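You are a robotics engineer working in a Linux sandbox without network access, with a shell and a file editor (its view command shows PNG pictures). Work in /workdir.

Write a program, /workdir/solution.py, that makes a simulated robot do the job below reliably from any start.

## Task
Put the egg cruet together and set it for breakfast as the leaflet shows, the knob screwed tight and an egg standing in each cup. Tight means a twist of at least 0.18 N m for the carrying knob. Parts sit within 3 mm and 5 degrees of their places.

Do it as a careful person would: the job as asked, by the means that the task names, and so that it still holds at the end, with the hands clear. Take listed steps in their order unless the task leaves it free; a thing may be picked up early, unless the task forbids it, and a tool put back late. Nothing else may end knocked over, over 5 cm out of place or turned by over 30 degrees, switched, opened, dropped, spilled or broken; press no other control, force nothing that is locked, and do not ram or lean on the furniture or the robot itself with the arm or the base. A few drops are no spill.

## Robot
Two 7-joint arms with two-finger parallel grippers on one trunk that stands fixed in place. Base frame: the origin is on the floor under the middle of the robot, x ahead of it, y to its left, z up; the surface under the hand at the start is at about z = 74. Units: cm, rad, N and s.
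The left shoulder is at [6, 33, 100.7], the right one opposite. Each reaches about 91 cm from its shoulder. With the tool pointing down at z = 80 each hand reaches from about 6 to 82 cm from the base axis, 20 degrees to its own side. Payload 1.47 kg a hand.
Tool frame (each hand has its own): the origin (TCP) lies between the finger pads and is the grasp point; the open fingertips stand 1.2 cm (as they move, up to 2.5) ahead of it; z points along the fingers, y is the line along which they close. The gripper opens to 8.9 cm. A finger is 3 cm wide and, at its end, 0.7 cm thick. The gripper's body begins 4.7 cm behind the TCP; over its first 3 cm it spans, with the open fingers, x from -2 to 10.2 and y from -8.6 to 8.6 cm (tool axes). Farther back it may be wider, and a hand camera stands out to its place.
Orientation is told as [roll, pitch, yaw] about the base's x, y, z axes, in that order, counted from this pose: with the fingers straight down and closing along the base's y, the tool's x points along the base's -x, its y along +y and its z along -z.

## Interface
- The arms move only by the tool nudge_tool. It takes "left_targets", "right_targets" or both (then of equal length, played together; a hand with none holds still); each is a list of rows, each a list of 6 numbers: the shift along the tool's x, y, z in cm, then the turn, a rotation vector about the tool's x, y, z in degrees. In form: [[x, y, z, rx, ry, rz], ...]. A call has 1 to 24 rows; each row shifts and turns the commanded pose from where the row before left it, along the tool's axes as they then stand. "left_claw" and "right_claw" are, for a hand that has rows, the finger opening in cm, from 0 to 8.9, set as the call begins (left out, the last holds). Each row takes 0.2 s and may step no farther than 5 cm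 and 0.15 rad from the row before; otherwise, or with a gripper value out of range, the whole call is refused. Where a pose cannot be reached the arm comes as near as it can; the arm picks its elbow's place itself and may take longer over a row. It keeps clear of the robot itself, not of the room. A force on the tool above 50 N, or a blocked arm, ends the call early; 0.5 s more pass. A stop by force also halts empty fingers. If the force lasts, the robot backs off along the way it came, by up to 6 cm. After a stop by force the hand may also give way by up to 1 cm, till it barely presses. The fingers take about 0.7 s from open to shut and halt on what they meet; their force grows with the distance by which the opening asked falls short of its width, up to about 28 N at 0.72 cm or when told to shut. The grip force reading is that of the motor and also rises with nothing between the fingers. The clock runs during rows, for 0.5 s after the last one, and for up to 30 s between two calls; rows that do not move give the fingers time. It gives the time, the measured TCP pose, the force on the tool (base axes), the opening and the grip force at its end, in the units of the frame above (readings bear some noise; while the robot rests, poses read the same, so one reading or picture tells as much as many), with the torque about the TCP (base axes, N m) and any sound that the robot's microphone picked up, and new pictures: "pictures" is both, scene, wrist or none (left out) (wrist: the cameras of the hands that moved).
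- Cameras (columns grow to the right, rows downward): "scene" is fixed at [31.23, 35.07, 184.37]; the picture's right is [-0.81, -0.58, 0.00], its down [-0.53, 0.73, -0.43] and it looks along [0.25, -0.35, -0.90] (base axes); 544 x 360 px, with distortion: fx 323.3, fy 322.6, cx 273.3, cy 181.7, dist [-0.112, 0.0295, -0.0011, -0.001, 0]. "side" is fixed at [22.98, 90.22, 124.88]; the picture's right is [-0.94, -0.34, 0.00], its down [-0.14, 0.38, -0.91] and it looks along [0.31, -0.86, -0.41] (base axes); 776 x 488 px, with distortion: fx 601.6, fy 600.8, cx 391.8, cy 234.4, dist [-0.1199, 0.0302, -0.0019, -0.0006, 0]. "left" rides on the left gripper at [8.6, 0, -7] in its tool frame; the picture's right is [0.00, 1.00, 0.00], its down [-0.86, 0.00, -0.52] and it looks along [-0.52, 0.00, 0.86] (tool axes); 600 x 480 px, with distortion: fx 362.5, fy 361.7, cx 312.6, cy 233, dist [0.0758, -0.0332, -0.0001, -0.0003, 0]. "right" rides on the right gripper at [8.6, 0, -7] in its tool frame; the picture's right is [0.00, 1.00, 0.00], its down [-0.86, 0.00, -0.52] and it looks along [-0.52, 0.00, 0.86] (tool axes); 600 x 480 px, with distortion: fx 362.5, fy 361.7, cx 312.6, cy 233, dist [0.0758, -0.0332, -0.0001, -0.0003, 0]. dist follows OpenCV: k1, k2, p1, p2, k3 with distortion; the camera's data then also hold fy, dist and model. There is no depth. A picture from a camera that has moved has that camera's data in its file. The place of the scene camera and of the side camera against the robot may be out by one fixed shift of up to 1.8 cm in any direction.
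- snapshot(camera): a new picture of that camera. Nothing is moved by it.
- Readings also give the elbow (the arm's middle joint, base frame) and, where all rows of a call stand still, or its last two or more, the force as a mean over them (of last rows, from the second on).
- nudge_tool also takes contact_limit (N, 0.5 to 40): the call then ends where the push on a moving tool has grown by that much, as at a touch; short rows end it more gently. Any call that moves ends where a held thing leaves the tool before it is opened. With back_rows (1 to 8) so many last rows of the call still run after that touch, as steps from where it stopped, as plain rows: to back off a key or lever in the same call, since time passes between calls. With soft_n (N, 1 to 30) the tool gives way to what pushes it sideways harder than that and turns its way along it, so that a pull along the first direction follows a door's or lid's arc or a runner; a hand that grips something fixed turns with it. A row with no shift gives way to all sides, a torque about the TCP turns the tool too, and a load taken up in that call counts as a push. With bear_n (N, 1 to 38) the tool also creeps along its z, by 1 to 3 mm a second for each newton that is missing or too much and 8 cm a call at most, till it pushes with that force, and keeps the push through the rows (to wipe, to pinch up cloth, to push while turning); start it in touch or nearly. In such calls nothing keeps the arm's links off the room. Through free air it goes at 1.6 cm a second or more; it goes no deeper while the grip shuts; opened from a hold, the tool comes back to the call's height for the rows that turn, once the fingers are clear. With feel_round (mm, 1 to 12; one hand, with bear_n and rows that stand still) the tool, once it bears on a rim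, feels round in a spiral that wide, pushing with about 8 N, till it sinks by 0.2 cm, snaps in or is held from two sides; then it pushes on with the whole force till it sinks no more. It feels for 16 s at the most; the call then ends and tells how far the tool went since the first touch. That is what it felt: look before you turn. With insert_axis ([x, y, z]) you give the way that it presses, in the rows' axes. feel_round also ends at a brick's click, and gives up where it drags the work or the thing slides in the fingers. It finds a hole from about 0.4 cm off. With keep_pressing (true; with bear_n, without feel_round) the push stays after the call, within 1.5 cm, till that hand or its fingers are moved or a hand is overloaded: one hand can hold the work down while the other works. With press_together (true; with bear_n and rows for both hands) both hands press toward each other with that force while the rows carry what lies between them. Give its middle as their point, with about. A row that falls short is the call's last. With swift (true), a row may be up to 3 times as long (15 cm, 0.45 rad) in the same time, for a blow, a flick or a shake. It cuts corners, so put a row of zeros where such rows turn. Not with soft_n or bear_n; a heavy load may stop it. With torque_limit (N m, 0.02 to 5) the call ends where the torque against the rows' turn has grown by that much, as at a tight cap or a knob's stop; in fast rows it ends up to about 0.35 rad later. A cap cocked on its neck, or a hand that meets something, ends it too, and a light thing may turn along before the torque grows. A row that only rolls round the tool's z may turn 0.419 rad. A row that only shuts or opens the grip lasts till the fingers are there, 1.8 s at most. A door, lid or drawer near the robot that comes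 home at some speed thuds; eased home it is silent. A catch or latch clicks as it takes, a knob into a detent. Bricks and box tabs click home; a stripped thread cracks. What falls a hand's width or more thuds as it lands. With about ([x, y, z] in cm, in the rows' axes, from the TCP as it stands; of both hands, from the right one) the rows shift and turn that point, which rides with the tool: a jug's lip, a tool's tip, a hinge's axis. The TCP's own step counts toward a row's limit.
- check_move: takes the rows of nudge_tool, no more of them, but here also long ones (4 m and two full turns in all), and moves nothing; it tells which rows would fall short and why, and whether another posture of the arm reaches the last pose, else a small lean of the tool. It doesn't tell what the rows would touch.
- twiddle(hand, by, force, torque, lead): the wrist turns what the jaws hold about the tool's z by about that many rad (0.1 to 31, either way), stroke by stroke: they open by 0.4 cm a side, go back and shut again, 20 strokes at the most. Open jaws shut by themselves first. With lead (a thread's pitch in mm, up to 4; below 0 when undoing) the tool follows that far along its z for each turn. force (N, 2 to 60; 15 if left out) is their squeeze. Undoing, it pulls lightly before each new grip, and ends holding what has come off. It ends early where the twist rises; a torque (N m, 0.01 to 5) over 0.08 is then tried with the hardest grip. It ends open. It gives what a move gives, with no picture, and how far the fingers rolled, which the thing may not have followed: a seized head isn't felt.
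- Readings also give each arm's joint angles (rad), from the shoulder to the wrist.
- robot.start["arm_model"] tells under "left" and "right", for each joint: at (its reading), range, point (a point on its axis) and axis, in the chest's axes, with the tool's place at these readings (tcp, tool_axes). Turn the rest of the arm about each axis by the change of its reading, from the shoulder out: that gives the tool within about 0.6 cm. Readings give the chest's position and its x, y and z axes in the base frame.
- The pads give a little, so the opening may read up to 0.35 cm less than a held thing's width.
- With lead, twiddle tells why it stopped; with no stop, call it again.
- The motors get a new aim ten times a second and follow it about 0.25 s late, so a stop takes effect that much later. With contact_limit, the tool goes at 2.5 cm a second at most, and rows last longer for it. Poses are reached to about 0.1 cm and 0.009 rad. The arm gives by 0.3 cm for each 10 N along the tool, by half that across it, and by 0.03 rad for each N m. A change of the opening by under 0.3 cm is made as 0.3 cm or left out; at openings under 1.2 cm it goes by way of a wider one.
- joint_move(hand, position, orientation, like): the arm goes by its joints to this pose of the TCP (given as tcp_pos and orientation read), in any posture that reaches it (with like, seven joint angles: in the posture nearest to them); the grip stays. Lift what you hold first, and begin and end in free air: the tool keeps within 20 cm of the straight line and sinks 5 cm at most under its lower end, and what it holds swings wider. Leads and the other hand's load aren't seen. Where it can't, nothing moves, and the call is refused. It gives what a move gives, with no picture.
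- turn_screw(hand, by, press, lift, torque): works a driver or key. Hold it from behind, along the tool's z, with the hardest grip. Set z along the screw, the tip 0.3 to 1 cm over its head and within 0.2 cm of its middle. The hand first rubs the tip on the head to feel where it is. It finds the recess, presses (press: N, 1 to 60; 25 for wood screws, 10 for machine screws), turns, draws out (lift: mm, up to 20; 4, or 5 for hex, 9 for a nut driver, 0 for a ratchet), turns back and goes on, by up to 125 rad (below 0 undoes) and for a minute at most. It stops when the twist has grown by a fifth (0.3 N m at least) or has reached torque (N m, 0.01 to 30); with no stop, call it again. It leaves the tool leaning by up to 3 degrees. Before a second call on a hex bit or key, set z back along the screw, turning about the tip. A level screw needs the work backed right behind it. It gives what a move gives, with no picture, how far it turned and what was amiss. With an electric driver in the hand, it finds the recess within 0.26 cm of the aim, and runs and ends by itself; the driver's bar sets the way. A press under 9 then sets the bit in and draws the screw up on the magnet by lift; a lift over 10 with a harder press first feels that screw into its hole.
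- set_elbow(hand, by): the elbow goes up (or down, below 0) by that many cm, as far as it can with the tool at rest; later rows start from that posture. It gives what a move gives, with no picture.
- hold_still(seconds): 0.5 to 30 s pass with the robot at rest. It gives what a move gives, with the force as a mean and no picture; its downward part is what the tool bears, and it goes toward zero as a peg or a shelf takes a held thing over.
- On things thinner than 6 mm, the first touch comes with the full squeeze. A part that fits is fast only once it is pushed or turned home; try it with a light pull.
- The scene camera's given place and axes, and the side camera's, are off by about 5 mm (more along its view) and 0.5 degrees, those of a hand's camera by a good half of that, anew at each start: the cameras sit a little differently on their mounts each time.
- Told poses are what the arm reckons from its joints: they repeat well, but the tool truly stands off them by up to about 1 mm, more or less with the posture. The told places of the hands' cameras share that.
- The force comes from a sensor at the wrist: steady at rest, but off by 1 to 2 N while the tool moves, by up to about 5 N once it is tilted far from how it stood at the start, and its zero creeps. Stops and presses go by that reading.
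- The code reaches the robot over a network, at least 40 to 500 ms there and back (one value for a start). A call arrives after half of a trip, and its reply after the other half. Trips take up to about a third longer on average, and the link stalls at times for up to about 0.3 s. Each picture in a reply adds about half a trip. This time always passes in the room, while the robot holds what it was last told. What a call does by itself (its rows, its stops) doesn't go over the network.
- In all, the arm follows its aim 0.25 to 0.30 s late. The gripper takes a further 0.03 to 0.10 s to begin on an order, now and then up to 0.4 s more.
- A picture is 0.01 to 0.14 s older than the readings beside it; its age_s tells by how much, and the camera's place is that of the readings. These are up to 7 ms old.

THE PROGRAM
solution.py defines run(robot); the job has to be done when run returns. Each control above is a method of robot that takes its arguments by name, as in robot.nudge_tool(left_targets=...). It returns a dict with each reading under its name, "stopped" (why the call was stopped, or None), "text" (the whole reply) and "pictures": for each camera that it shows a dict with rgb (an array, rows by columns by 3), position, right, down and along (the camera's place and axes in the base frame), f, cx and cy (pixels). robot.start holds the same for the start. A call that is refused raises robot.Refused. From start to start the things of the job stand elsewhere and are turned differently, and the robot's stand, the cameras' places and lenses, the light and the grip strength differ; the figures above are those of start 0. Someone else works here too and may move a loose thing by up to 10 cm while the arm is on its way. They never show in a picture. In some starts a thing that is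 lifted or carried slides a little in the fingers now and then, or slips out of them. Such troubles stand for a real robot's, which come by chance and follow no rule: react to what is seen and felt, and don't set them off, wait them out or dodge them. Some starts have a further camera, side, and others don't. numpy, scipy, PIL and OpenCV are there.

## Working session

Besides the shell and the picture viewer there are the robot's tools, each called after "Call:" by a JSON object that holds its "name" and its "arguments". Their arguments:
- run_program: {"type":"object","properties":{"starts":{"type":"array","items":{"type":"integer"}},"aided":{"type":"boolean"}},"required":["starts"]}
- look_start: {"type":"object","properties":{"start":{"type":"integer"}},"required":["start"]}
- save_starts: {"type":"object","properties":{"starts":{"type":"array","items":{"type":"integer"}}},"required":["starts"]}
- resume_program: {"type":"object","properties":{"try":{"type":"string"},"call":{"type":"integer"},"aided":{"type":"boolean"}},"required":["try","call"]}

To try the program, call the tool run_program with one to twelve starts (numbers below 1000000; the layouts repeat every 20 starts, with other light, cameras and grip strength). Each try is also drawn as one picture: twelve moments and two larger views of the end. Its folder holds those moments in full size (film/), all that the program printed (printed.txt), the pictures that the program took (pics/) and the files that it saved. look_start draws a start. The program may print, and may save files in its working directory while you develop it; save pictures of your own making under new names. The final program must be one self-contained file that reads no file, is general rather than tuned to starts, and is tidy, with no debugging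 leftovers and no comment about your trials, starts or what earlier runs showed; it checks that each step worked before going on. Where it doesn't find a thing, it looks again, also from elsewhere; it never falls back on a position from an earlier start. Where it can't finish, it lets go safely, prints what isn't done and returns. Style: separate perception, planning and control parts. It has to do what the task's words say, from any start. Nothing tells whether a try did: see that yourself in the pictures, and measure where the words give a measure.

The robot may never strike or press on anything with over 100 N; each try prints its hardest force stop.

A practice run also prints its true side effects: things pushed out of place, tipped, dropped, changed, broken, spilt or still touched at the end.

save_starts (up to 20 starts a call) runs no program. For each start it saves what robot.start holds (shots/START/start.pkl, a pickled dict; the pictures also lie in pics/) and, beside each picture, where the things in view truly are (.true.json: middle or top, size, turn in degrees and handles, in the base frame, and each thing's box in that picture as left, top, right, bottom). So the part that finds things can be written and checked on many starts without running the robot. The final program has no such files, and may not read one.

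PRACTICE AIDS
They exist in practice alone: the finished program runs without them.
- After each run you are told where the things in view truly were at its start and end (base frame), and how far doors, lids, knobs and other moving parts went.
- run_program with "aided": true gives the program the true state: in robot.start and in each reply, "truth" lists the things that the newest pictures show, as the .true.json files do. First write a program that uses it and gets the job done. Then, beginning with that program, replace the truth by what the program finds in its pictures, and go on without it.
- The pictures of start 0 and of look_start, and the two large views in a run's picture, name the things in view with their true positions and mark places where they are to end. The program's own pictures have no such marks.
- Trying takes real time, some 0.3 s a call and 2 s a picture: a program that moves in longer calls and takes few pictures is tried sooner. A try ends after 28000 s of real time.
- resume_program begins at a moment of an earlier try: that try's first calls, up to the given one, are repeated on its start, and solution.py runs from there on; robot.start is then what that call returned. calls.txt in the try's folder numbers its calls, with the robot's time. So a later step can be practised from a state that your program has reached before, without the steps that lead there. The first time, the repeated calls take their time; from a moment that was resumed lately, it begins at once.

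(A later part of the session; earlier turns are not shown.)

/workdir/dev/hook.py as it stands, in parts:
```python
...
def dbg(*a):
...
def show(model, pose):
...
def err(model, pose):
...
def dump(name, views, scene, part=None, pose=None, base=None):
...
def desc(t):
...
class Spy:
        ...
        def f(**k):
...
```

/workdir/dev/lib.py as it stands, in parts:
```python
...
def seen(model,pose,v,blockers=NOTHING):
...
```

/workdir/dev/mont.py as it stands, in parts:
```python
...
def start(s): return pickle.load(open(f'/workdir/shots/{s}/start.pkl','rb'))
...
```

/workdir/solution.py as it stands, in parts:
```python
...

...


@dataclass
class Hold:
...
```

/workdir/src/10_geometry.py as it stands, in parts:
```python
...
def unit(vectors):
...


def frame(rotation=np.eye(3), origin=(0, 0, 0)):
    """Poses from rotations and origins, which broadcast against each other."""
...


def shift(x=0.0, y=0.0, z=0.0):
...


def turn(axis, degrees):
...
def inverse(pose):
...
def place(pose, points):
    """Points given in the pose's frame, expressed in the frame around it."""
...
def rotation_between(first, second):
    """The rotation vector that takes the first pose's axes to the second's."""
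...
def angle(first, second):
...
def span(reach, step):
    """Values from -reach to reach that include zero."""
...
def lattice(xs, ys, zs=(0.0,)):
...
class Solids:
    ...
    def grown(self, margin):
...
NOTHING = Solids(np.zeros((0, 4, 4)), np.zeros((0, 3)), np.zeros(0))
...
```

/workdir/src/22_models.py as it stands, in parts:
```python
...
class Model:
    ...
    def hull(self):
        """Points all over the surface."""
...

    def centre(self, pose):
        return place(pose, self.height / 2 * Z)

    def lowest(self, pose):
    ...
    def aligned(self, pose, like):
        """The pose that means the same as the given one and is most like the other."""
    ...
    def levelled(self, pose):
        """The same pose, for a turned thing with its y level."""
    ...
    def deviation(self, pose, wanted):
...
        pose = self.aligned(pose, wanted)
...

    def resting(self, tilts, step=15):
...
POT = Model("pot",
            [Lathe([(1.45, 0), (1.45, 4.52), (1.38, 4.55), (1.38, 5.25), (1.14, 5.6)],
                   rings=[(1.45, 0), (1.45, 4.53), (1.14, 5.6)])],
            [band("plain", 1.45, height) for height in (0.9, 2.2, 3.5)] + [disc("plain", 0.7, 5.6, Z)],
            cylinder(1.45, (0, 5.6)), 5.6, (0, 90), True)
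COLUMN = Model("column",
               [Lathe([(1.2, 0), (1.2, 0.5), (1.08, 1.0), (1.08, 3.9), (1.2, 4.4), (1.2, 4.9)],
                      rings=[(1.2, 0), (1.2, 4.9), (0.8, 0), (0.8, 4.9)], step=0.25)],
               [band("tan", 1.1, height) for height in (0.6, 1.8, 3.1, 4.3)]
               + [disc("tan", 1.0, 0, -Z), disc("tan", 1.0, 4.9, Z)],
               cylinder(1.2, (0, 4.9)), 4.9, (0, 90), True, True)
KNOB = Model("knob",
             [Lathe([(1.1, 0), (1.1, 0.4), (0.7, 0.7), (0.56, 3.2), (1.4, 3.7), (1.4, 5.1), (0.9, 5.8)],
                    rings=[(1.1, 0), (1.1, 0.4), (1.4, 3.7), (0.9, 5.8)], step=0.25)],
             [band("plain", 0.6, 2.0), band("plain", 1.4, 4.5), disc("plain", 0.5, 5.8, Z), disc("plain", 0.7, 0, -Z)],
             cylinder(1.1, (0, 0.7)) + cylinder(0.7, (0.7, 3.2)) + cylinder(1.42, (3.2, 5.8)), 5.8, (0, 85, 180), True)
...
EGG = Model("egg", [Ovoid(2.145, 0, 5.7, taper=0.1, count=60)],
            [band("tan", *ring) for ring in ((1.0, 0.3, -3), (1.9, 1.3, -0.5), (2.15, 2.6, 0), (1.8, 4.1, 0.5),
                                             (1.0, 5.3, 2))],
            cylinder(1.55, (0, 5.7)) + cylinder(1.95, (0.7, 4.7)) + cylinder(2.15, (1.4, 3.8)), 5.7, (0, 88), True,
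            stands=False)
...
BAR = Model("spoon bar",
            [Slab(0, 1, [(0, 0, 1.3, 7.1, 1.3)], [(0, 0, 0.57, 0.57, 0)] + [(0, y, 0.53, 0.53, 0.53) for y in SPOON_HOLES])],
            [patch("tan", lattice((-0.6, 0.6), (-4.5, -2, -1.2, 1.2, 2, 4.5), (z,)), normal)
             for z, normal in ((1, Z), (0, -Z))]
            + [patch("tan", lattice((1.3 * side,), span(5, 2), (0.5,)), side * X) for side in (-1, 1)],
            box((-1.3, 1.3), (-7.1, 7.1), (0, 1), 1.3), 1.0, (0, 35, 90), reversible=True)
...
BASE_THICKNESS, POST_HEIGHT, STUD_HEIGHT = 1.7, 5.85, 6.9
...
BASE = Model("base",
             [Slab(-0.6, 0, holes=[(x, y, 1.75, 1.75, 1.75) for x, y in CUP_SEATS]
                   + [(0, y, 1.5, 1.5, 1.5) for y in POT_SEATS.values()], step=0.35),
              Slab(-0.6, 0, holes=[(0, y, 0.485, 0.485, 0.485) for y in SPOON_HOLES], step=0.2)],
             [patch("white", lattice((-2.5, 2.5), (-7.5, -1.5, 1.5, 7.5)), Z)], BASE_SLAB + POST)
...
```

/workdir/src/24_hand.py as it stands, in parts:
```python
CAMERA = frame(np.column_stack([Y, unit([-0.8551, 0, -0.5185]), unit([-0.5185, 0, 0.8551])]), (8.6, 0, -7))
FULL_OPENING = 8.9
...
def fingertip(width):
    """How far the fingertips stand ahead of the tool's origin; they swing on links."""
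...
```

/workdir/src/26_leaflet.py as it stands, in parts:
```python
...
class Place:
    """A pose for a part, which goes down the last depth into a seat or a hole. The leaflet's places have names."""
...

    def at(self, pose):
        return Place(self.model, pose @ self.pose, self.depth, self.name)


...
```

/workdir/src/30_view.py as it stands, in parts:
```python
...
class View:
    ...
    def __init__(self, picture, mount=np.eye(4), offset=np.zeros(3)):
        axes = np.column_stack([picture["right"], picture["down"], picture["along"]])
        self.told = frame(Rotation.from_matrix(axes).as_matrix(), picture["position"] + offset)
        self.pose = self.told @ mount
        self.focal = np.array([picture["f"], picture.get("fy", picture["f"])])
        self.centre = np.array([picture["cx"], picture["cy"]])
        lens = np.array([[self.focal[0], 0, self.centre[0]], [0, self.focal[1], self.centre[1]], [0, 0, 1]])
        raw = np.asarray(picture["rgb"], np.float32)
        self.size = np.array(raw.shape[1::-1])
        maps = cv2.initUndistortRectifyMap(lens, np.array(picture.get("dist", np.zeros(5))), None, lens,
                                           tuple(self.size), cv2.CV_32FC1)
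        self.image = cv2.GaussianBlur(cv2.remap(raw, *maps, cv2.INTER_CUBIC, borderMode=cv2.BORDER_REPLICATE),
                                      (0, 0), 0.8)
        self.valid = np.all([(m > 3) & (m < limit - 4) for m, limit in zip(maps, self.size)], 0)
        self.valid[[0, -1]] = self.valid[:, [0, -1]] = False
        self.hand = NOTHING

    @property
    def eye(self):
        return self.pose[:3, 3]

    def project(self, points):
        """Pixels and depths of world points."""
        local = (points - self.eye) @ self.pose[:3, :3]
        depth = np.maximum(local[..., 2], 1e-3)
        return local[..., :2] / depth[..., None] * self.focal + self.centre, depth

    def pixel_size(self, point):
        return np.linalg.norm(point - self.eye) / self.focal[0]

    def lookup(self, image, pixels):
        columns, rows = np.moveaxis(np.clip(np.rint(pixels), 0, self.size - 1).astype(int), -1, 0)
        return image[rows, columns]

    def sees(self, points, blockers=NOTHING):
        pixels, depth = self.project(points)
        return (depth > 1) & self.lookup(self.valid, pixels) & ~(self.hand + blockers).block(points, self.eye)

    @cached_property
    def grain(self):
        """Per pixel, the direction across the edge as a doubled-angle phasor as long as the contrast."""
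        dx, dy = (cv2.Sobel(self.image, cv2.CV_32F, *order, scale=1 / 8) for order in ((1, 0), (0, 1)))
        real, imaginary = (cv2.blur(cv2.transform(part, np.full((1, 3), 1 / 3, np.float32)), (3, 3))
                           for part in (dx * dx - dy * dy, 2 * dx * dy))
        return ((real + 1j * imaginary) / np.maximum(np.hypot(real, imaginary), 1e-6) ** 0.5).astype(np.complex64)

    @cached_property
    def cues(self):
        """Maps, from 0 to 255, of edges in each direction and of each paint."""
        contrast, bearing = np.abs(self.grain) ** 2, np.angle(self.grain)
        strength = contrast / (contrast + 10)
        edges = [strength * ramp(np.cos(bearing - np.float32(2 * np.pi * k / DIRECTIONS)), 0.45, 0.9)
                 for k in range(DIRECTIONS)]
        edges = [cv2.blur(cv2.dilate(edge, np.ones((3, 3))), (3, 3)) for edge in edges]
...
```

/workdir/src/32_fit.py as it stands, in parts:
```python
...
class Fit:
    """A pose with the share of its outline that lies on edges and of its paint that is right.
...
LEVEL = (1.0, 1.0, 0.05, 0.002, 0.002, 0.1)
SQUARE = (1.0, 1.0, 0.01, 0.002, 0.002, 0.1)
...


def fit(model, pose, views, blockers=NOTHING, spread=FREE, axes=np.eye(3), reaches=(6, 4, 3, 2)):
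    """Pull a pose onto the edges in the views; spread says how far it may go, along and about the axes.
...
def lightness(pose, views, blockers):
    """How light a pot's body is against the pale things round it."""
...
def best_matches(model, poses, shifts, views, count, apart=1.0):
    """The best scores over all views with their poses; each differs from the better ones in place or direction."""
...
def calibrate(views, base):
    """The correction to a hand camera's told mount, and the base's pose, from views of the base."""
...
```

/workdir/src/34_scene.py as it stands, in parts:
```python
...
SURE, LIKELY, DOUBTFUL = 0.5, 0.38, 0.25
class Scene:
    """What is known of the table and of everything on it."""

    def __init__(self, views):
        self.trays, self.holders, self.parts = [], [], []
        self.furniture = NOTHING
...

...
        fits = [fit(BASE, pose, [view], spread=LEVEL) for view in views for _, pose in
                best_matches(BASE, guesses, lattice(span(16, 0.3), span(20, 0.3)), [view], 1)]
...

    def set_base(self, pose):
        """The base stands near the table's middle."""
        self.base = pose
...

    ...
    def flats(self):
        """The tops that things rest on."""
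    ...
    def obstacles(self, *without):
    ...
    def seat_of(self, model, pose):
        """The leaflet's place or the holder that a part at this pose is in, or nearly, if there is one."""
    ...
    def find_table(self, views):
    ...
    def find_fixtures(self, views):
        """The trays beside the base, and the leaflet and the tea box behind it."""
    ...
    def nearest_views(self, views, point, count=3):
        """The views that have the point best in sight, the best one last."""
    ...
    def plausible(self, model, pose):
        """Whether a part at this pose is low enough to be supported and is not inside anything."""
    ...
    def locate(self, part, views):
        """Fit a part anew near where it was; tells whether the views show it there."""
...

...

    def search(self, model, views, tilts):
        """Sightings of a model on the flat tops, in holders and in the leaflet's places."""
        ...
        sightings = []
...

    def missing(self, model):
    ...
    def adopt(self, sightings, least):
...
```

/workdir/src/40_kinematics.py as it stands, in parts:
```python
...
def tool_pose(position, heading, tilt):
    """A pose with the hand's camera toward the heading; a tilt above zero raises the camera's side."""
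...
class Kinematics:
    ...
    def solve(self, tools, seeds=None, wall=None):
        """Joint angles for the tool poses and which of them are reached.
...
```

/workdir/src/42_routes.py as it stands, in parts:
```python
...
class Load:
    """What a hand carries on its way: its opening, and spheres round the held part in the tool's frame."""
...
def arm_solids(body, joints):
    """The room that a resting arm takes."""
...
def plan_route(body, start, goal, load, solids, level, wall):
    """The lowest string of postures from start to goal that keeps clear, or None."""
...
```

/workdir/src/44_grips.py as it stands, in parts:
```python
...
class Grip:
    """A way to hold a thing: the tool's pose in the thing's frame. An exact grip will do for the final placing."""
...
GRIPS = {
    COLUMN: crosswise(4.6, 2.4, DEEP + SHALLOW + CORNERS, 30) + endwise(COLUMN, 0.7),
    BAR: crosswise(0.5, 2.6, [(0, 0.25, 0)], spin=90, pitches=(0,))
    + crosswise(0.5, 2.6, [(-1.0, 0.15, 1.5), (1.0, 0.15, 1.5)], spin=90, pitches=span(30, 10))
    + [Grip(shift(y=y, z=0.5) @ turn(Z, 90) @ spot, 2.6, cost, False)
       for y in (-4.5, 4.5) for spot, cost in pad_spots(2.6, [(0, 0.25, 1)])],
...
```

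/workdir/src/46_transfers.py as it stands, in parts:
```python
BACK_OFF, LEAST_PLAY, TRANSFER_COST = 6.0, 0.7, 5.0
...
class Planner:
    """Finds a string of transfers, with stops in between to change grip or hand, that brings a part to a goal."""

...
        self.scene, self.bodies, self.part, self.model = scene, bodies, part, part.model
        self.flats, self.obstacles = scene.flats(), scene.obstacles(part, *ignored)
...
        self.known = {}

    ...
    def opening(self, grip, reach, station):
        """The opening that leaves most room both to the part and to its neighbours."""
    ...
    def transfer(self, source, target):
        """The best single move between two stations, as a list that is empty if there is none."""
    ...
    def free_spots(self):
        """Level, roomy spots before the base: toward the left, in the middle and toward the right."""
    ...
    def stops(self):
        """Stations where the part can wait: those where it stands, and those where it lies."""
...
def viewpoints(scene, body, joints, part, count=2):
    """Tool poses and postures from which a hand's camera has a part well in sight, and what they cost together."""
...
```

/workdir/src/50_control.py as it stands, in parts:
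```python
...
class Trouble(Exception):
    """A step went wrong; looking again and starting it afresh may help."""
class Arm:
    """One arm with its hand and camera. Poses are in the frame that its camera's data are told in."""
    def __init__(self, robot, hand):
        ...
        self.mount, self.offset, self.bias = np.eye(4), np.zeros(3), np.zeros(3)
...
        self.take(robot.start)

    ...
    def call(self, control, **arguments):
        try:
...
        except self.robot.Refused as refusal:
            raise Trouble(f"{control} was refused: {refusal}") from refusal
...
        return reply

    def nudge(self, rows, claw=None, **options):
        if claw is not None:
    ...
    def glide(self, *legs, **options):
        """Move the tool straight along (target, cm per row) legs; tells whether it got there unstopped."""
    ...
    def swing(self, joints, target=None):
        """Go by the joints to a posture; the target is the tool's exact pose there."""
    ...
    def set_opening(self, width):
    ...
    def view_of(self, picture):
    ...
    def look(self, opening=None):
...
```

```bash
cd /workdir; git init -q 2>/dev/null; git add src dev/*.py 2>/dev/null; git -c user.name=x -c user.email=x@x commit -qm "context 3" ; 
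cat > src/36_held.py <<'E'
@dataclass
class Hold:
    """A part in a hand: its pose in the tool's frame, the opening, and how the hand's camera last made it out.

    The camera's fit has errors of its own, but they stay the same, so a change in it tells a slide.
    """
    part: Part
    pose: np.ndarray
    width: float
    seen: Fit = None

    def sight(self, view, tool, guess):
        found = fit(self.part.model, tool @ guess, [view], spread=(0.2, 0.05, 0.2, 0.04, 0.1, 0.04), axes=tool[:3, :3],
                    reaches=(12, 8, 5, 3, 2))
        found.pose = self.part.model.aligned(inverse(tool) @ found.pose, guess)
        return found

    def follow(self, view, tool):
        """Take a new view into account; gives how far an end of the part has slid, or None if it doesn't show."""
        model = self.part.model
        if self.seen is None:
            self.seen = self.sight(view, tool, self.pose)
            return 0.0
        pads = shift(z=fingertip(self.width) - 1)
        swung = tool @ pads @ turn(Y, span(40, 5)) @ inverse(pads) @ self.seen.pose
        shifts = lattice(span(1.5, 0.15), (0,), span(1.5, 0.15)) @ tool[:3, :3].T
        others = [self.sight(view, tool, inverse(tool) @ pose) for _, pose in best_matches(model, swung, shifts, [view], 3, 0.3)]
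        same = self.sight(view, tool, self.seen.pose)
        found = max(others + [same], key=lambda f: f.quality + 0.04 * (f is same))
        found.pose = model.aligned(found.pose, self.seen.pose)
        slide = found.pose @ inverse(self.seen.pose)
        ends = place(self.pose, model.ends)
        distance = np.linalg.norm(place(slide, ends) - ends, axis=1).max()
        dbg('follow', model.name, '%.2f' % distance, (place(slide, ends) - ends).ravel(), np.degrees(rotation_between(self.seen.pose, found.pose)), 'q %.2f same %.2f was %.2f' % (found.quality, same.quality, self.seen.quality), 'bias', (self.seen.pose - self.pose)[:3, 3], np.degrees(rotation_between(self.pose, self.seen.pose)))  #DBG
        if found.quality < 0.55 * self.seen.quality:
            return None
        if distance < LEAST_SLIDE:
            return 0.0
        self.pose, self.seen = slide @ self.pose, found
        return distance


E
python - <<'E'
p='/workdir/src/36_held.py'; s=open(p).read()
s="LEAST_SLIDE = 0.15\n\n\n"+s
open(p,'w').write(s)
p='/workdir/src/22_models.py'; s=open(p).read()
s=s.replace('''    def centre(self, pose):
        return place(pose, self.height / 2 * Z)
''','''    @cached_property
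    def ends(self):
        """The two ends of its longest way."""
        reach = np.ptp(self.hull, axis=0)
        return self.height / 2 * Z + np.outer((-0.5, 0.5), reach[1] * Y if reach[1] > 2 * reach[2] else reach[2] * Z)

    def centre(self, pose):
        return place(pose, self.height / 2 * Z)
''')
s=s.replace('''        """How far it is from the wanted pose, in cm and in degrees."""
        pose = self.aligned(pose, wanted)
        return (np.linalg.norm(self.centre(pose) - self.centre(wanted)),
                np.degrees(np.linalg.norm(rotation_between(pose, wanted))))
''','''        """How far it is from the wanted pose: in cm, and in degrees of lean and of turn in all."""
        pose = self.aligned(pose, wanted)
        return np.array([np.linalg.norm(self.centre(pose) - self.centre(wanted)), angle(pose[:3, 2], wanted[:3, 2]),
                         np.degrees(np.linalg.norm(rotation_between(pose, wanted)))])
''')
open(p,'w').write(s)

p='/workdir/src/46_transfers.py'; s=open(p).read()
s=s.replace('''    def __init__(self, scene, bodies, part, ignored=()):
        self.scene, self.bodies, self.part, self.model = scene, bodies, part, part.model
        self.flats, self.obstacles = scene.flats(), scene.obstacles(part, *ignored)
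        self.grips = GRIPS[part.model]
''','''    def __init__(self, scene, bodies, part, ignored=(), grips=None):
        self.scene, self.bodies, self.part, self.model = scene, bodies, part, part.model
        self.flats, self.obstacles = scene.flats(), scene.obstacles(part, *ignored)
        self.grips = grips or GRIPS[part.model]
''')
open(p,'w').write(s)

p='/workdir/src/50_control.py'; s=open(p).read()
s=s.replace("        self.part, self.held, self.sureness = None, None, 0.0\n","        self.hold = None\n")
s=s.replace('''        try:
            return self.take(getattr(self.robot, control)(**arguments))
        except self.robot.Refused as refusal:
            raise Trouble(f"{control} was refused: {refusal}") from refusal
''','''        try:
            reply = self.take(getattr(self.robot, control)(**arguments))
        except self.robot.Refused as refusal:
            raise Trouble(f"{control} was refused: {refusal}") from refusal
        if self.hold and (self.width < self.hold.width / 2 or "left the tool" in (self.stopped or "")):
            dbg('SLIP', self.hold.width, self.width, self.pose[:3, 3])  #DBG
            part, self.hold = self.hold.part, None
            raise Trouble(f"the {part.model.name} slipped out of the fingers")
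        return reply
''')
s=s.replace('''        if self.part:
            view.load = self.part.model.solids.at(tool @ self.held)
''','')
s=s.replace('''        return Load(self.width, place(self.held, self.part.model.hull[::19])) if self.part else Load(self.width)
''','''        hold = self.hold
        return Load(self.width, place(hold.pose, hold.part.model.hull[::19])) if hold else Load(self.width)
''')
open(p,'w').write(s)
p='/workdir/src/30_view.py'; s=open(p).read()
s=s.replace("self.hand = self.load = NOTHING","self.hand = NOTHING").replace("(self.hand + self.load + blockers)","(self.hand + blockers)")
open(p,'w').write(s)
E
cat > src/52_arms.py <<'E'
class Arms:
    """Both arms, of which one is at work while the other keeps out of its way."""

    def __init__(self, left, right, scene):
        self.left, self.right, self.scene = left, right, scene
        self.busy = right

    def __iter__(self):
        return iter((self.left, self.right))

    def travel(self, arm, target, joints=None):
        """Go through free air to a pose, in a posture like the given one."""
        scene, other = self.scene, self.right if arm is self.left else self.left
        if self.busy is other:
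            self.park(other)
        self.busy = arm
        (joints,), (reached,) = arm.body.solve(target[None], joints, scene.wall if joints is None else None)
        if not reached:
            raise Trouble("a pose is out of reach")
        solids = scene.flats() + scene.obstacles(arm.hold and arm.hold.part) + arm_solids(other.body, other.joints)
        route = plan_route(arm.body, arm.joints, joints, arm.load, solids, scene.level, scene.wall)
        if route is None:
            dbg('no route', arm.hand, arm.joints, joints, target[:3, 3])  #DBG
            raise Trouble("there is no clear way")
        for posture in route[:-1]:
            arm.swing(posture)
        arm.swing(joints, target)

    def park(self, arm):
        self.travel(arm, tool_pose((34, arm.body.side * 33 + 3, self.scene.level + 28), 0, 0))
        self.busy = None

    def draw_up(self, arm):
        """Lift an empty hand out from among the things, whose places may have changed."""
        rise = self.scene.level + 18 - arm.pose[2, 3]
        inward = unit((arm.body.shoulder - arm.pose[:3, 3]) * [1, 1, 0])
        options = frame(origin=rise * Z + np.outer((0, 1.5, 3, 5), inward)) @ arm.pose
        if rise > 0:
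            arm.glide((options[arm.body.solve(options, arm.joints)[1].argmax()], 1.0), contact_limit=12)

    def tour(self, arm, stops):
        """Pictures from those of the stops, each a pose with its posture or None, that the arm can get to."""
        views = []
        for pose, joints in stops:
            try:
                self.travel(arm, pose, joints)
            except Trouble as trouble:
                dbg('tour', trouble)  #DBG
                if arm.stopped:
                    raise
                continue
            if arm.width < FULL_OPENING - 0.3:
                arm.set_opening(FULL_OPENING)
            views.append(arm.look())
        return views


E
cat > src/54_lookout.py <<'E'
class Lookout:
    """Takes the hands' cameras to where they are needed and keeps the scene up to date."""

    def __init__(self, arms):
        self.arms, self.scene = arms, arms.scene

    def calibrate_camera(self, arm):
        """Correct a camera's mount by views of the base, which the left one thereby also finds exactly."""
        scene, middle = self.scene, self.scene.base[:3, 3]
        way = middle - arm.body.shoulder
        bearing = np.degrees(np.arctan2(way[1], way[0]))
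        poses = list(tool_pose(middle, bearing, 22) @ shift(z=-20) @ turn(Z, (-135, -45, 45, 135)))
        poses += [tool_pose(middle, bearing + side, 40) @ shift(z=-19) for side in (-55, 55)]
        views = self.arms.tour(arm, [(pose, None) for pose in poses])
        mount, base, used = calibrate(views, scene.base)
        dbg('calib', arm.hand, used, mount[:3, 3], np.degrees(Rotation.from_matrix(mount[:3, :3]).as_rotvec()), base[:3, 3], np.degrees(Rotation.from_matrix(base[:3, :3]).as_rotvec()))  #DBG
        if used < 3:
            raise Trouble("the base can't be seen well enough")
        if arm is self.arms.left:
            scene.set_base(base)
        correction = (scene.base - base)[:3, 3]
        arm.mount, arm.offset = mount, arm.offset + correction
        for view in views:
            view.pose = shift(*correction) @ view.told @ mount
        return [views[1], views[-1]]

    def survey(self, arm):
        """Pictures from above of the arm's half of the table."""
        x, y = self.scene.base[:2, 3]
        eyes = [(x + dx, y + arm.body.side * dy, self.scene.level + 35)
                for dx, dy in ((10, 12), (10, 35), (-2, 43), (-2, 20), (-14, 14), (-14, 38))]
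        axes = tool_pose((0, 0, 0), 0, 31) @ CAMERA
        return self.arms.tour(arm, [(pose, None) for pose in frame(axes[:3, :3], eyes) @ inverse(CAMERA)])

    def circle(self, arm):
        """Pictures of the cruet from round the arm's side of it."""
        middle = self.scene.base[:3, 3] + 4 * Z
        poses = [tool_pose(middle, -arm.body.side * bearing, tilt) @ shift(z=-19) @ turn(Z, spin)
                 for bearing, tilt, spin in ((10, 20, 180), (65, 25, 180), (65, 25, 90 * arm.body.side), (35, 15, 0))]
        return self.arms.tour(arm, [(pose, None) for pose in poses])

    def look_round(self):
        """Find the base, the furniture and the parts."""
        scene, views = self.scene, []
        if not scene.base_seen and not scene.find_base(self.survey(self.arms.left)):
            raise Trouble("the base isn't to be seen")
        for arm in self.arms:
            views += self.calibrate_camera(arm) + self.survey(arm)
        scene.find_table(views)
        scene.find_fixtures(views)
        self.find_parts(views)

    def find_parts(self, views):
        """Find the missing parts in the views, and go close to what is doubtful."""
        scene, examined, sightings = self.scene, [], []
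        for part in scene.find_parts(views):
            alike = [other for other in examined if other.model is part.model]
            if scene.missing(part.model) and scene.plausible(part.model, part.pose) and len(alike) < 5 \
                    and all(np.linalg.norm(part.centre - other.centre) > 2 for other in alike):
                examined.append(part)
                if self.inspect(part):
                    sightings.append(part)
                    scene.adopt(sightings, SURE)
        scene.adopt(sightings, LIKELY)

    def look_again(self, fixed):
        """Go over the whole table anew for all parts but the fixed ones."""
        dbg('LOOK AGAIN')  #DBG
        scene, views = self.scene, []
        for arm in sorted(self.arms, key=lambda arm: arm is not self.arms.busy):
            views += self.survey(arm) + self.circle(arm)[:2]
        doubtful = [part for part in scene.parts if part not in fixed and not scene.confirm(part, views)]
        gone = [part for part in doubtful if not self.inspect(part)]
        dbg('gone', [(part.model.name, show(part.model, part.pose)) for part in gone])  #DBG
        scene.parts = [part for part in scene.parts if part not in gone]
        self.find_parts(views)

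    def inspect(self, part):
        """Look at a part from close by and from two sides; tells whether it is still about where it was."""
        options = {arm: viewpoints(self.scene, arm.body, arm.joints, part) for arm in self.arms}
        for arm in sorted(self.arms, key=lambda arm: options[arm][1] - 2.5 * (arm is self.arms.busy)):
            views = self.arms.tour(arm, options[arm][0])
            if len(views) > 1:
                dump('inspect', views, self.scene, part)  #DBG
                return self.scene.locate(part, views)
        return False


E
cat > src/56_handler.py <<'E'
TIGHT, THREAD_PITCH = 0.26, 1.0


class Handler:
    """Carries out transfers: takes a part, carries it, sets it down and lets go."""

    def __init__(self, arms):
        self.arms, self.scene = arms, arms.scene
        self.knob_tight = False

    def move(self, planner, transfer):
        arm = next(arm for arm in self.arms if arm.body is transfer.body)
        self.take(arm, planner.part, transfer, planner.opening(transfer.grip, transfer.pick, transfer.source))
        if not arm.glide((shift(z=1) @ arm.pose, 0.5), (shift(z=transfer.source.rise) @ arm.pose, 1.5), contact_limit=14):
            raise Trouble(f"the {planner.model.name} couldn't be lifted")
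        self.deliver(arm, transfer.grip, transfer.target, transfer.put)

    def take(self, arm, part, transfer, opening):
        """Close the fingers on a part, after a last look at it."""
        scene, model, planned = self.scene, part.model, transfer.pick.tool
        self.arms.travel(arm, planned @ shift(z=-BACK_OFF), transfer.pick.joints)
        view = arm.look(opening)
        found = fit(model, part.pose, [view], scene.obstacles(part), SLIDING, reaches=(10, 6, 4, 2))
        dbg('ready', (found.pose - part.pose)[:3, 3], 'q %.2f %.2f %.1f' % (found.outline, found.paint, found.sight), 'opening', opening)  #DBG
        dump('ready', [view], scene, part, found.pose)  #DBG
        if found.quality < 0.5 * part.quality:
            raise Trouble(f"the {model.name} is no longer where it was")
        tool = shift(*(model.centre(found.pose) - part.centre)) @ planned
        part.pose = found.pose
        if not arm.glide((tool @ shift(z=-1.5), 1.0), (tool, 0.3), contact_limit=6):
            arm.glide((tool @ shift(z=-BACK_OFF), 1.0))
            raise Trouble(f"the fingers met something on the way to the {model.name}")
        arm.set_opening(0)
        if abs(arm.width - transfer.grip.width) > min(0.55, 0.65 * transfer.grip.width):
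            dbg('width', arm.width)  #DBG
            self.release(arm, opening)
            raise Trouble(f"the fingers didn't close on the {model.name} as they should")
        view, nominal = arm.look(), inverse(transfer.grip.tool)
        guess = model.aligned(inverse(arm.pose) @ part.pose, nominal)
        guess[1, 3] -= model.centre(guess)[1]
        found = fit(model, arm.pose @ guess, [view], scene.obstacles(part), SLIDING, reaches=(14, 8, 5, 3, 2))
        arm.hold = Hold(part, model.aligned(inverse(arm.pose) @ found.pose, nominal), arm.width)
        arm.hold.follow(view, arm.pose)
        dbg('held', arm.width, (arm.hold.pose - nominal)[:3, 3], np.degrees(rotation_between(nominal, arm.hold.pose)), 'q %.2f %.2f %.1f' % (found.outline, found.paint, found.sight), err(model, found.pose))  #DBG
        dump('held', [view], scene, part, found.pose)  #DBG

    def deliver(self, arm, grip, target, reach):
        """Set the held part down at the target; where it has slid too far for that, find a new way or a stop."""
        hold, tries = arm.hold, 0
        while tries < 3:
            wanted = reach.tool @ inverse(grip.tool)
            self.arms.travel(arm, shift(z=target.rise) @ wanted @ inverse(hold.pose), reach.joints)
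            drift = self.aim(arm)
            tries += 1
            if (hold.part.model.deviation(hold.pose, inverse(grip.tool)) > (0.3, 5, 5)).any():
                grip, target, reach = self.way_down(arm, [target])
                tries -= 0.5
            elif self.seat(arm, drift @ wanted @ inverse(hold.pose), target):
                if hold.part.model is KNOB and target.name:
                    self.screw(arm)
                hold.part.pose = hold.part.model.levelled(wanted)
                planner = Planner(self.scene, [arm.body], hold.part)
                self.release(arm, min(planner.opening(grip, reach, target), grip.width + 1.2))
                return
        raise Trouble(f"the {hold.part.model.name} doesn't go into its place")

    def way_down(self, arm, targets=()):
        """The grip as it now is, with the first of the targets or else a stop where it lets the hand put its part."""
        part = arm.hold.part
        grip = Grip(inverse(arm.hold.pose), arm.hold.width, 0.0, True)
        planner = Planner(self.scene, [arm.body], part, grips=[grip])
        for stations in [[target] for target in targets] + list(planner.stops()):
            options = [(station, reach) for station in stations for reach in planner.reaches(station).values()]
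            if options:
                station, reach = min(options, key=lambda option: option[1].cost)
                dbg('way down', station.name, show(part.model, station.pose), reach.cost)  #DBG
                return grip, station, reach
        raise Trouble(f"there is no way to put the {part.model.name} down")

    def aim(self, arm):
        """Look at the held part, and at the base to learn how far the arm's reckoning is out here."""
        scene, hold, view = self.scene, arm.hold, arm.look()
        slid = hold.follow(view, arm.pose)
        blockers = scene.obstacles(hold.part) + hold.part.model.solids.at(arm.pose @ hold.pose).grown(0.1)
        base = fit(BASE, scene.base, [view], blockers, (0.15, 0.15, 0.01, 1e-3, 1e-3, 3e-3), reaches=(5, 3, 2))
        dbg('aim', slid, 'base', (base.pose - scene.base)[:3, 3], 'q %.2f %.2f' % (base.outline, base.sight), err(hold.part.model, arm.pose @ hold.pose))  #DBG
        dump('aim', [view], scene, hold.part, arm.pose @ hold.pose, base.pose)  #DBG
        if slid is None:
            raise Trouble(f"the {hold.part.model.name} can't be made out in the hand")
        return base.pose @ inverse(scene.base) if base.outline > LIKELY and base.sight > 0.1 else np.eye(4)

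    def seat(self, arm, tool, target):
        """Lower the held part until it bears, feeling for the hole if it stops short; tells whether it is down."""
        depth, model = target.depth, arm.hold.part.model
        arm.glide((shift(z=depth + 1.2) @ tool, 1.0))
        legs = [(depth + 0.5, 0.6), (depth - 0.3, 0.1), (0.4, 0.3), (-0.5, 0.1)]
        for _ in range(3):
            height = (arm.pose - tool)[2, 3]
            arm.glide(*[(shift(z=level - height) @ frame(tool[:3, :3], arm.pose[:3, 3]), pace)
                        for level, pace in (legs if depth > 0.8 else legs[::3]) if level < height], contact_limit=4)
            dbg('lowered', (arm.pose - tool)[:3, 3], arm.force, arm.width)  #DBG
            if (arm.pose - tool)[2, 3] > target.slack and depth and model is not EGG:
                arm.nudge(np.zeros((2, 6)), bear_n=8, feel_round=3, insert_axis=(-Z @ arm.pose[:3, :3]).tolist())
                dbg('felt', (arm.pose - tool)[:3, 3], arm.force)  #DBG
            if (arm.pose - tool)[2, 3] < target.slack:
                return True
            if (arm.pose - tool)[2, 3] > height - 1.6:
                break
        arm.glide((shift(z=target.rise - (arm.pose - tool)[2, 3]) @ arm.pose, 1.0))
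        return False

    def screw(self, arm):
        """Turn the knob until the twist tells that it is tight."""
        arm.hold = None
        for _ in range(6):
            arm.call("twiddle", hand=arm.hand, by=15, force=20, torque=TIGHT, lead=THREAD_PITCH)
            dbg('twiddled', arm.pose[:3, 3], arm.force, arm.torque, arm.width)  #DBG
            if arm.stopped:
                self.knob_tight = "torque" in arm.stopped
                break

    def release(self, arm, opening):
        arm.hold = None
        arm.set_opening(opening)
        arm.glide((arm.pose @ shift(z=-1.5), 0.5), (arm.pose @ shift(z=-BACK_OFF), 1.5))

    def free_hand(self, arm):
        """Put down what the hand holds, in whatever way it can be done."""
        try:
            self.deliver(arm, *self.way_down(arm))
        except Trouble as trouble:
            dbg('free_hand', trouble)  #DBG
        if arm.hold:
            spot = min(Planner(self.scene, [], arm.hold.part).free_spots(),
                       key=lambda spot: np.linalg.norm(spot - arm.pose[:3, 3]))
            try:
                self.arms.travel(arm, frame(arm.pose[:3, :3], spot + 14 * Z), arm.joints)
                arm.glide((shift(z=-14) @ arm.pose, 0.3), contact_limit=4)
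            finally:
                self.release(arm, arm.width + 1.2)


E
cat > src/60_job.py <<'E'
# ======================================================================================
# The job
# ======================================================================================

TOLERANCE = (0.27, 4.0, 12.0)
MOST_SETBACKS, MOST_MOVES = 14, 7


class Job:
    """Works through the leaflet's steps in their order."""

    def __init__(self, robot):
        left, right = Arm(robot, "left"), Arm(robot, "right")
        self.scene = Scene([arm.view_of(robot.start["pictures"][arm.hand]) for arm in (left, right)])
        self.arms = Arms(left, right, self.scene)
        self.lookout, self.handler = Lookout(self.arms), Handler(self.arms)
        self.filled = {}

    def open_places(self):
        return [goal for goal in self.scene.places if goal not in self.filled]

    def sits(self, part, goal):
        dbg('deviation', goal.name, part.model.deviation(part.pose, goal.pose), part.centre - part.model.centre(goal.pose))  #DBG
        return (part.model.deviation(part.pose, goal.pose) < np.array(TOLERANCE) * LOOSE).all()

    def plan(self, part, goal):
        planner = Planner(self.scene, [arm.body for arm in self.arms], part)
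        seat = self.scene.seat_of(part.model, part.pose)
        return planner, planner.plan(Place(part.model, part.pose, seat.depth if seat else 0.0), goal)

    def choose(self, goal):
        """The part that is to fill a place: the one that is there already, or the one that gets there most easily."""
        scene = self.scene
        parts = [part for part in scene.parts if part.model is goal.model and part not in self.filled.values()]
        if goal.model is POT:
            parts = [] if scene.missing(POT) else sorted(parts, key=lambda pot: -lightness(pot.pose, pot.views, scene.obstacles(pot)))[:1]
        if not parts:
            raise Trouble(f"there is no {goal.model.name} to be seen")
        there = [part for part in parts if scene.seat_of(part.model, part.pose) is goal]
        if there or len(parts) == 1:
            return (there + parts)[0]
        return min(parts, key=lambda part: sum(step.cost for step in self.plan(part, goal)[1]) or np.inf)

    def fill(self, goal):
        """Move a part until it is seen to sit in its place."""
        part = self.choose(goal)
        for _ in range(MOST_MOVES):
            if not self.lookout.inspect(part):
                raise Trouble(f"the {part.model.name} is not where it was")
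            if self.sits(part, goal):
                self.filled[goal] = part
                return
            planner, plan = self.plan(part, goal)
            dbg('plan', goal.name, [desc(t) for t in plan])  #DBG
            if not plan:
                raise Trouble(f"there is no way to bring the {part.model.name} to its place")
            self.handler.move(planner, plan[0])
        raise Trouble(f"the {part.model.name} doesn't stay in its place")

    def recover(self):
        """Empty the hands and find out where everything is now."""
        for arm in self.arms:
            if arm.hold:
                self.handler.free_hand(arm)
            self.arms.draw_up(arm)
        self.lookout.look_again([part for part in self.filled.values() if part.model in (COLUMN, BAR, KNOB)])
        self.filled = {goal: part for goal, part in self.filled.items()
                       if part in self.scene.parts and self.scene.seat_of(part.model, part.pose) is goal}

    def work(self):
        self.lookout.look_round()
        for setback in range(MOST_SETBACKS):
            try:
                if setback:
                    self.recover()
                while self.open_places():
                    self.fill(self.open_places()[0])
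                return
            except Trouble as trouble:
                dbg('TROUBLE', trouble)  #DBG


LOOSE = 4  #DBG


def run(robot):
    job = Job(robot)
    job.work()
    for arm in job.arms:
        job.arms.park(arm)
    print("not done:", [goal.name for goal in job.open_places()])
E
python - <<'E'
p='/workdir/src/32_fit.py'; s=open(p).read()
s=s.replace("SQUARE = (1.0, 1.0, 0.01, 0.002, 0.002, 0.1)\n","SQUARE = (1.0, 1.0, 0.01, 0.002, 0.002, 0.1)\nSLIDING = (0.3, 0.3, 0.005, 5e-4, 5e-4, 0.03)\n")
open(p,'w').write(s)
p='/workdir/src/26_leaflet.py'; s=open(p).read()
s=s.replace('''    def at(self, pose):
        return Place(''','''    @property
    def slack(self):
        """How far above it a part may come to rest and yet be in; the knob still has to be screwed down."""
        return 0.6 if not self.depth or self.model in (KNOB, EGG) else 0.35

    def at(self, pose):
        return Place(''')
open(p,'w').write(s)
p='/workdir/src/34_scene.py'; s=open(p).read()
old=s[s.index("    def __init__(self, views):\n        guesses"):s.index("    def set_base")]
s=s.replace(old,'''    def __init__(self, views):
        self.trays, self.holders, self.parts = [], [], []
        self.furniture = NOTHING
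        self.set_base(shift(61, 4, 74 + BASE_THICKNESS))
        self.base_seen = self.find_base(views)

    def find_base(self, views):
        """Look for the base before the robot; tells whether it was found."""
        guesses = self.base @ turn(Z, span(8, 4))
        fits = [fit(BASE, pose, [view], spread=LEVEL) for view in views for _, pose in
                best_matches(BASE, guesses, lattice(span(16, 0.3), span(20, 0.3)), [view], 1)]
        best = max(fits, key=lambda f: f.quality, default=Fit(self.base))
        if best.quality > SURE:
            self.set_base(best.pose)
        return best.quality > SURE

''')
s=s.replace('''    def search(self, model, views, tilts):''','''    def confirm(self, part, views):
        """Whether the views show a part just where it is taken to be."""
        near = self.nearest_views(views, part.centre, 4)
        found = fit(part.model, part.pose, near, self.obstacles(part), reaches=(4, 3, 2)) if near else Fit(part.pose)
        dbg('confirm', part.model.name, '%.2f' % found.quality, part.model.deviation(found.pose, part.pose))  #DBG
        return found.quality > LIKELY and (part.model.deviation(found.pose, part.pose) < (0.35, 8, 40)).all()

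    def search(self, model, views, tilts):''')
open(p,'w').write(s)
E
sed -i 's/MOST_SETBACKS, MOST_MOVES = 14, 7/MOST_SETBACKS, MOST_MOVES = 4, 4/' src/60_job.py
cd dev; python build.py
```

```text
bash: git: command not found
```

Call:
{"name": "run_program", "arguments": {"starts": [0], "aided": true}}

```text
start 0: the program ran to its end; ended at 978 s after 467 calls; force stops 0; side effects: cruet cup3 is still touched; picture: runs/013_start0/film.png
truly, at the start (base frame, cm): wooden column middle [42.5, 23.5, 76.4], turned 20.0 degrees; spoon bar middle [76.3, 34.1, 75.4], turned -91.0 degrees; egg cup middle [60.5, 43.8, 77.1], turned 67.0 degrees; boiled egg middle [51.4, -15.0, 76.8], turned 69.0 degrees; egg cup middle [66.2, 29.8, 77.1], turned 142.0 degrees; boiled egg middle [48.1, -34.1, 76.8], turned 81.0 degrees; egg cup middle [67.4, 39.3, 77.1], turned -91.0 degrees; boiled egg middle [65.9, -16.0, 77.9], turned -90.0 degrees; egg cup middle [56.7, 19.5, 77.1], turned 77.0 degrees; boiled egg middle [74.2, -44.5, 76.2], turned 63.0 degrees; egg spoon middle [74.4, -14.5, 80.7], turned -90.0 degrees; egg spoon middle [74.4, -19.0, 80.7], turned -90.0 degrees; egg spoon middle [74.4, -23.5, 80.7], turned -90.0 degrees; egg spoon middle [74.4, -28.0, 80.7], turned -90.0 degrees; salt pot middle [68.1, -34.3, 77.7], turned -20.0 degrees; pepper pot middle [62.3, -23.5, 77.7], turned 13.0 degrees
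truly, at the end (base frame, cm): wooden column middle [63.4, 2.5, 78.1], turned 34.0 degrees; spoon bar middle [63.4, 2.6, 81.1], turned 90.0 degrees; egg cup middle [60.5, 43.8, 77.1], turned 67.0 degrees; boiled egg middle [51.4, -15.0, 76.8], turned 69.0 degrees; egg cup middle [66.2, 29.8, 77.1], turned 142.0 degrees; boiled egg middle [48.1, -34.1, 76.8], turned 81.0 degrees; egg cup middle [67.4, 39.3, 77.1], turned -91.0 degrees; boiled egg middle [65.9, -16.0, 77.9], turned -90.0 degrees; egg cup middle [34.0, -29.7, 98.4], turned -180.0 degrees; boiled egg middle [74.2, -44.5, 76.2], turned 63.0 degrees; egg spoon middle [74.4, -14.5, 80.7], turned -90.0 degrees; egg spoon middle [74.4, -19.0, 80.7], turned -90.0 degrees; egg spoon middle [74.4, -23.5, 80.7], turned -90.0 degrees; egg spoon middle [74.4, -28.0, 80.7], turned -90.0 degrees; salt pot middle [68.1, -34.3, 77.7], turned -20.0 degrees; pepper pot middle [62.3, -23.5, 77.7], turned 13.0 degrees
not done: ['cup 1', 'cup 2', 'cup 3', 'cup 4', 'egg 1', 'egg 2', 'egg 3', 'egg 4', 'salt pot', 'pepper pot', 'spoon 1', 'spoon 2', 'spoon 3', 'spoon 4']
```

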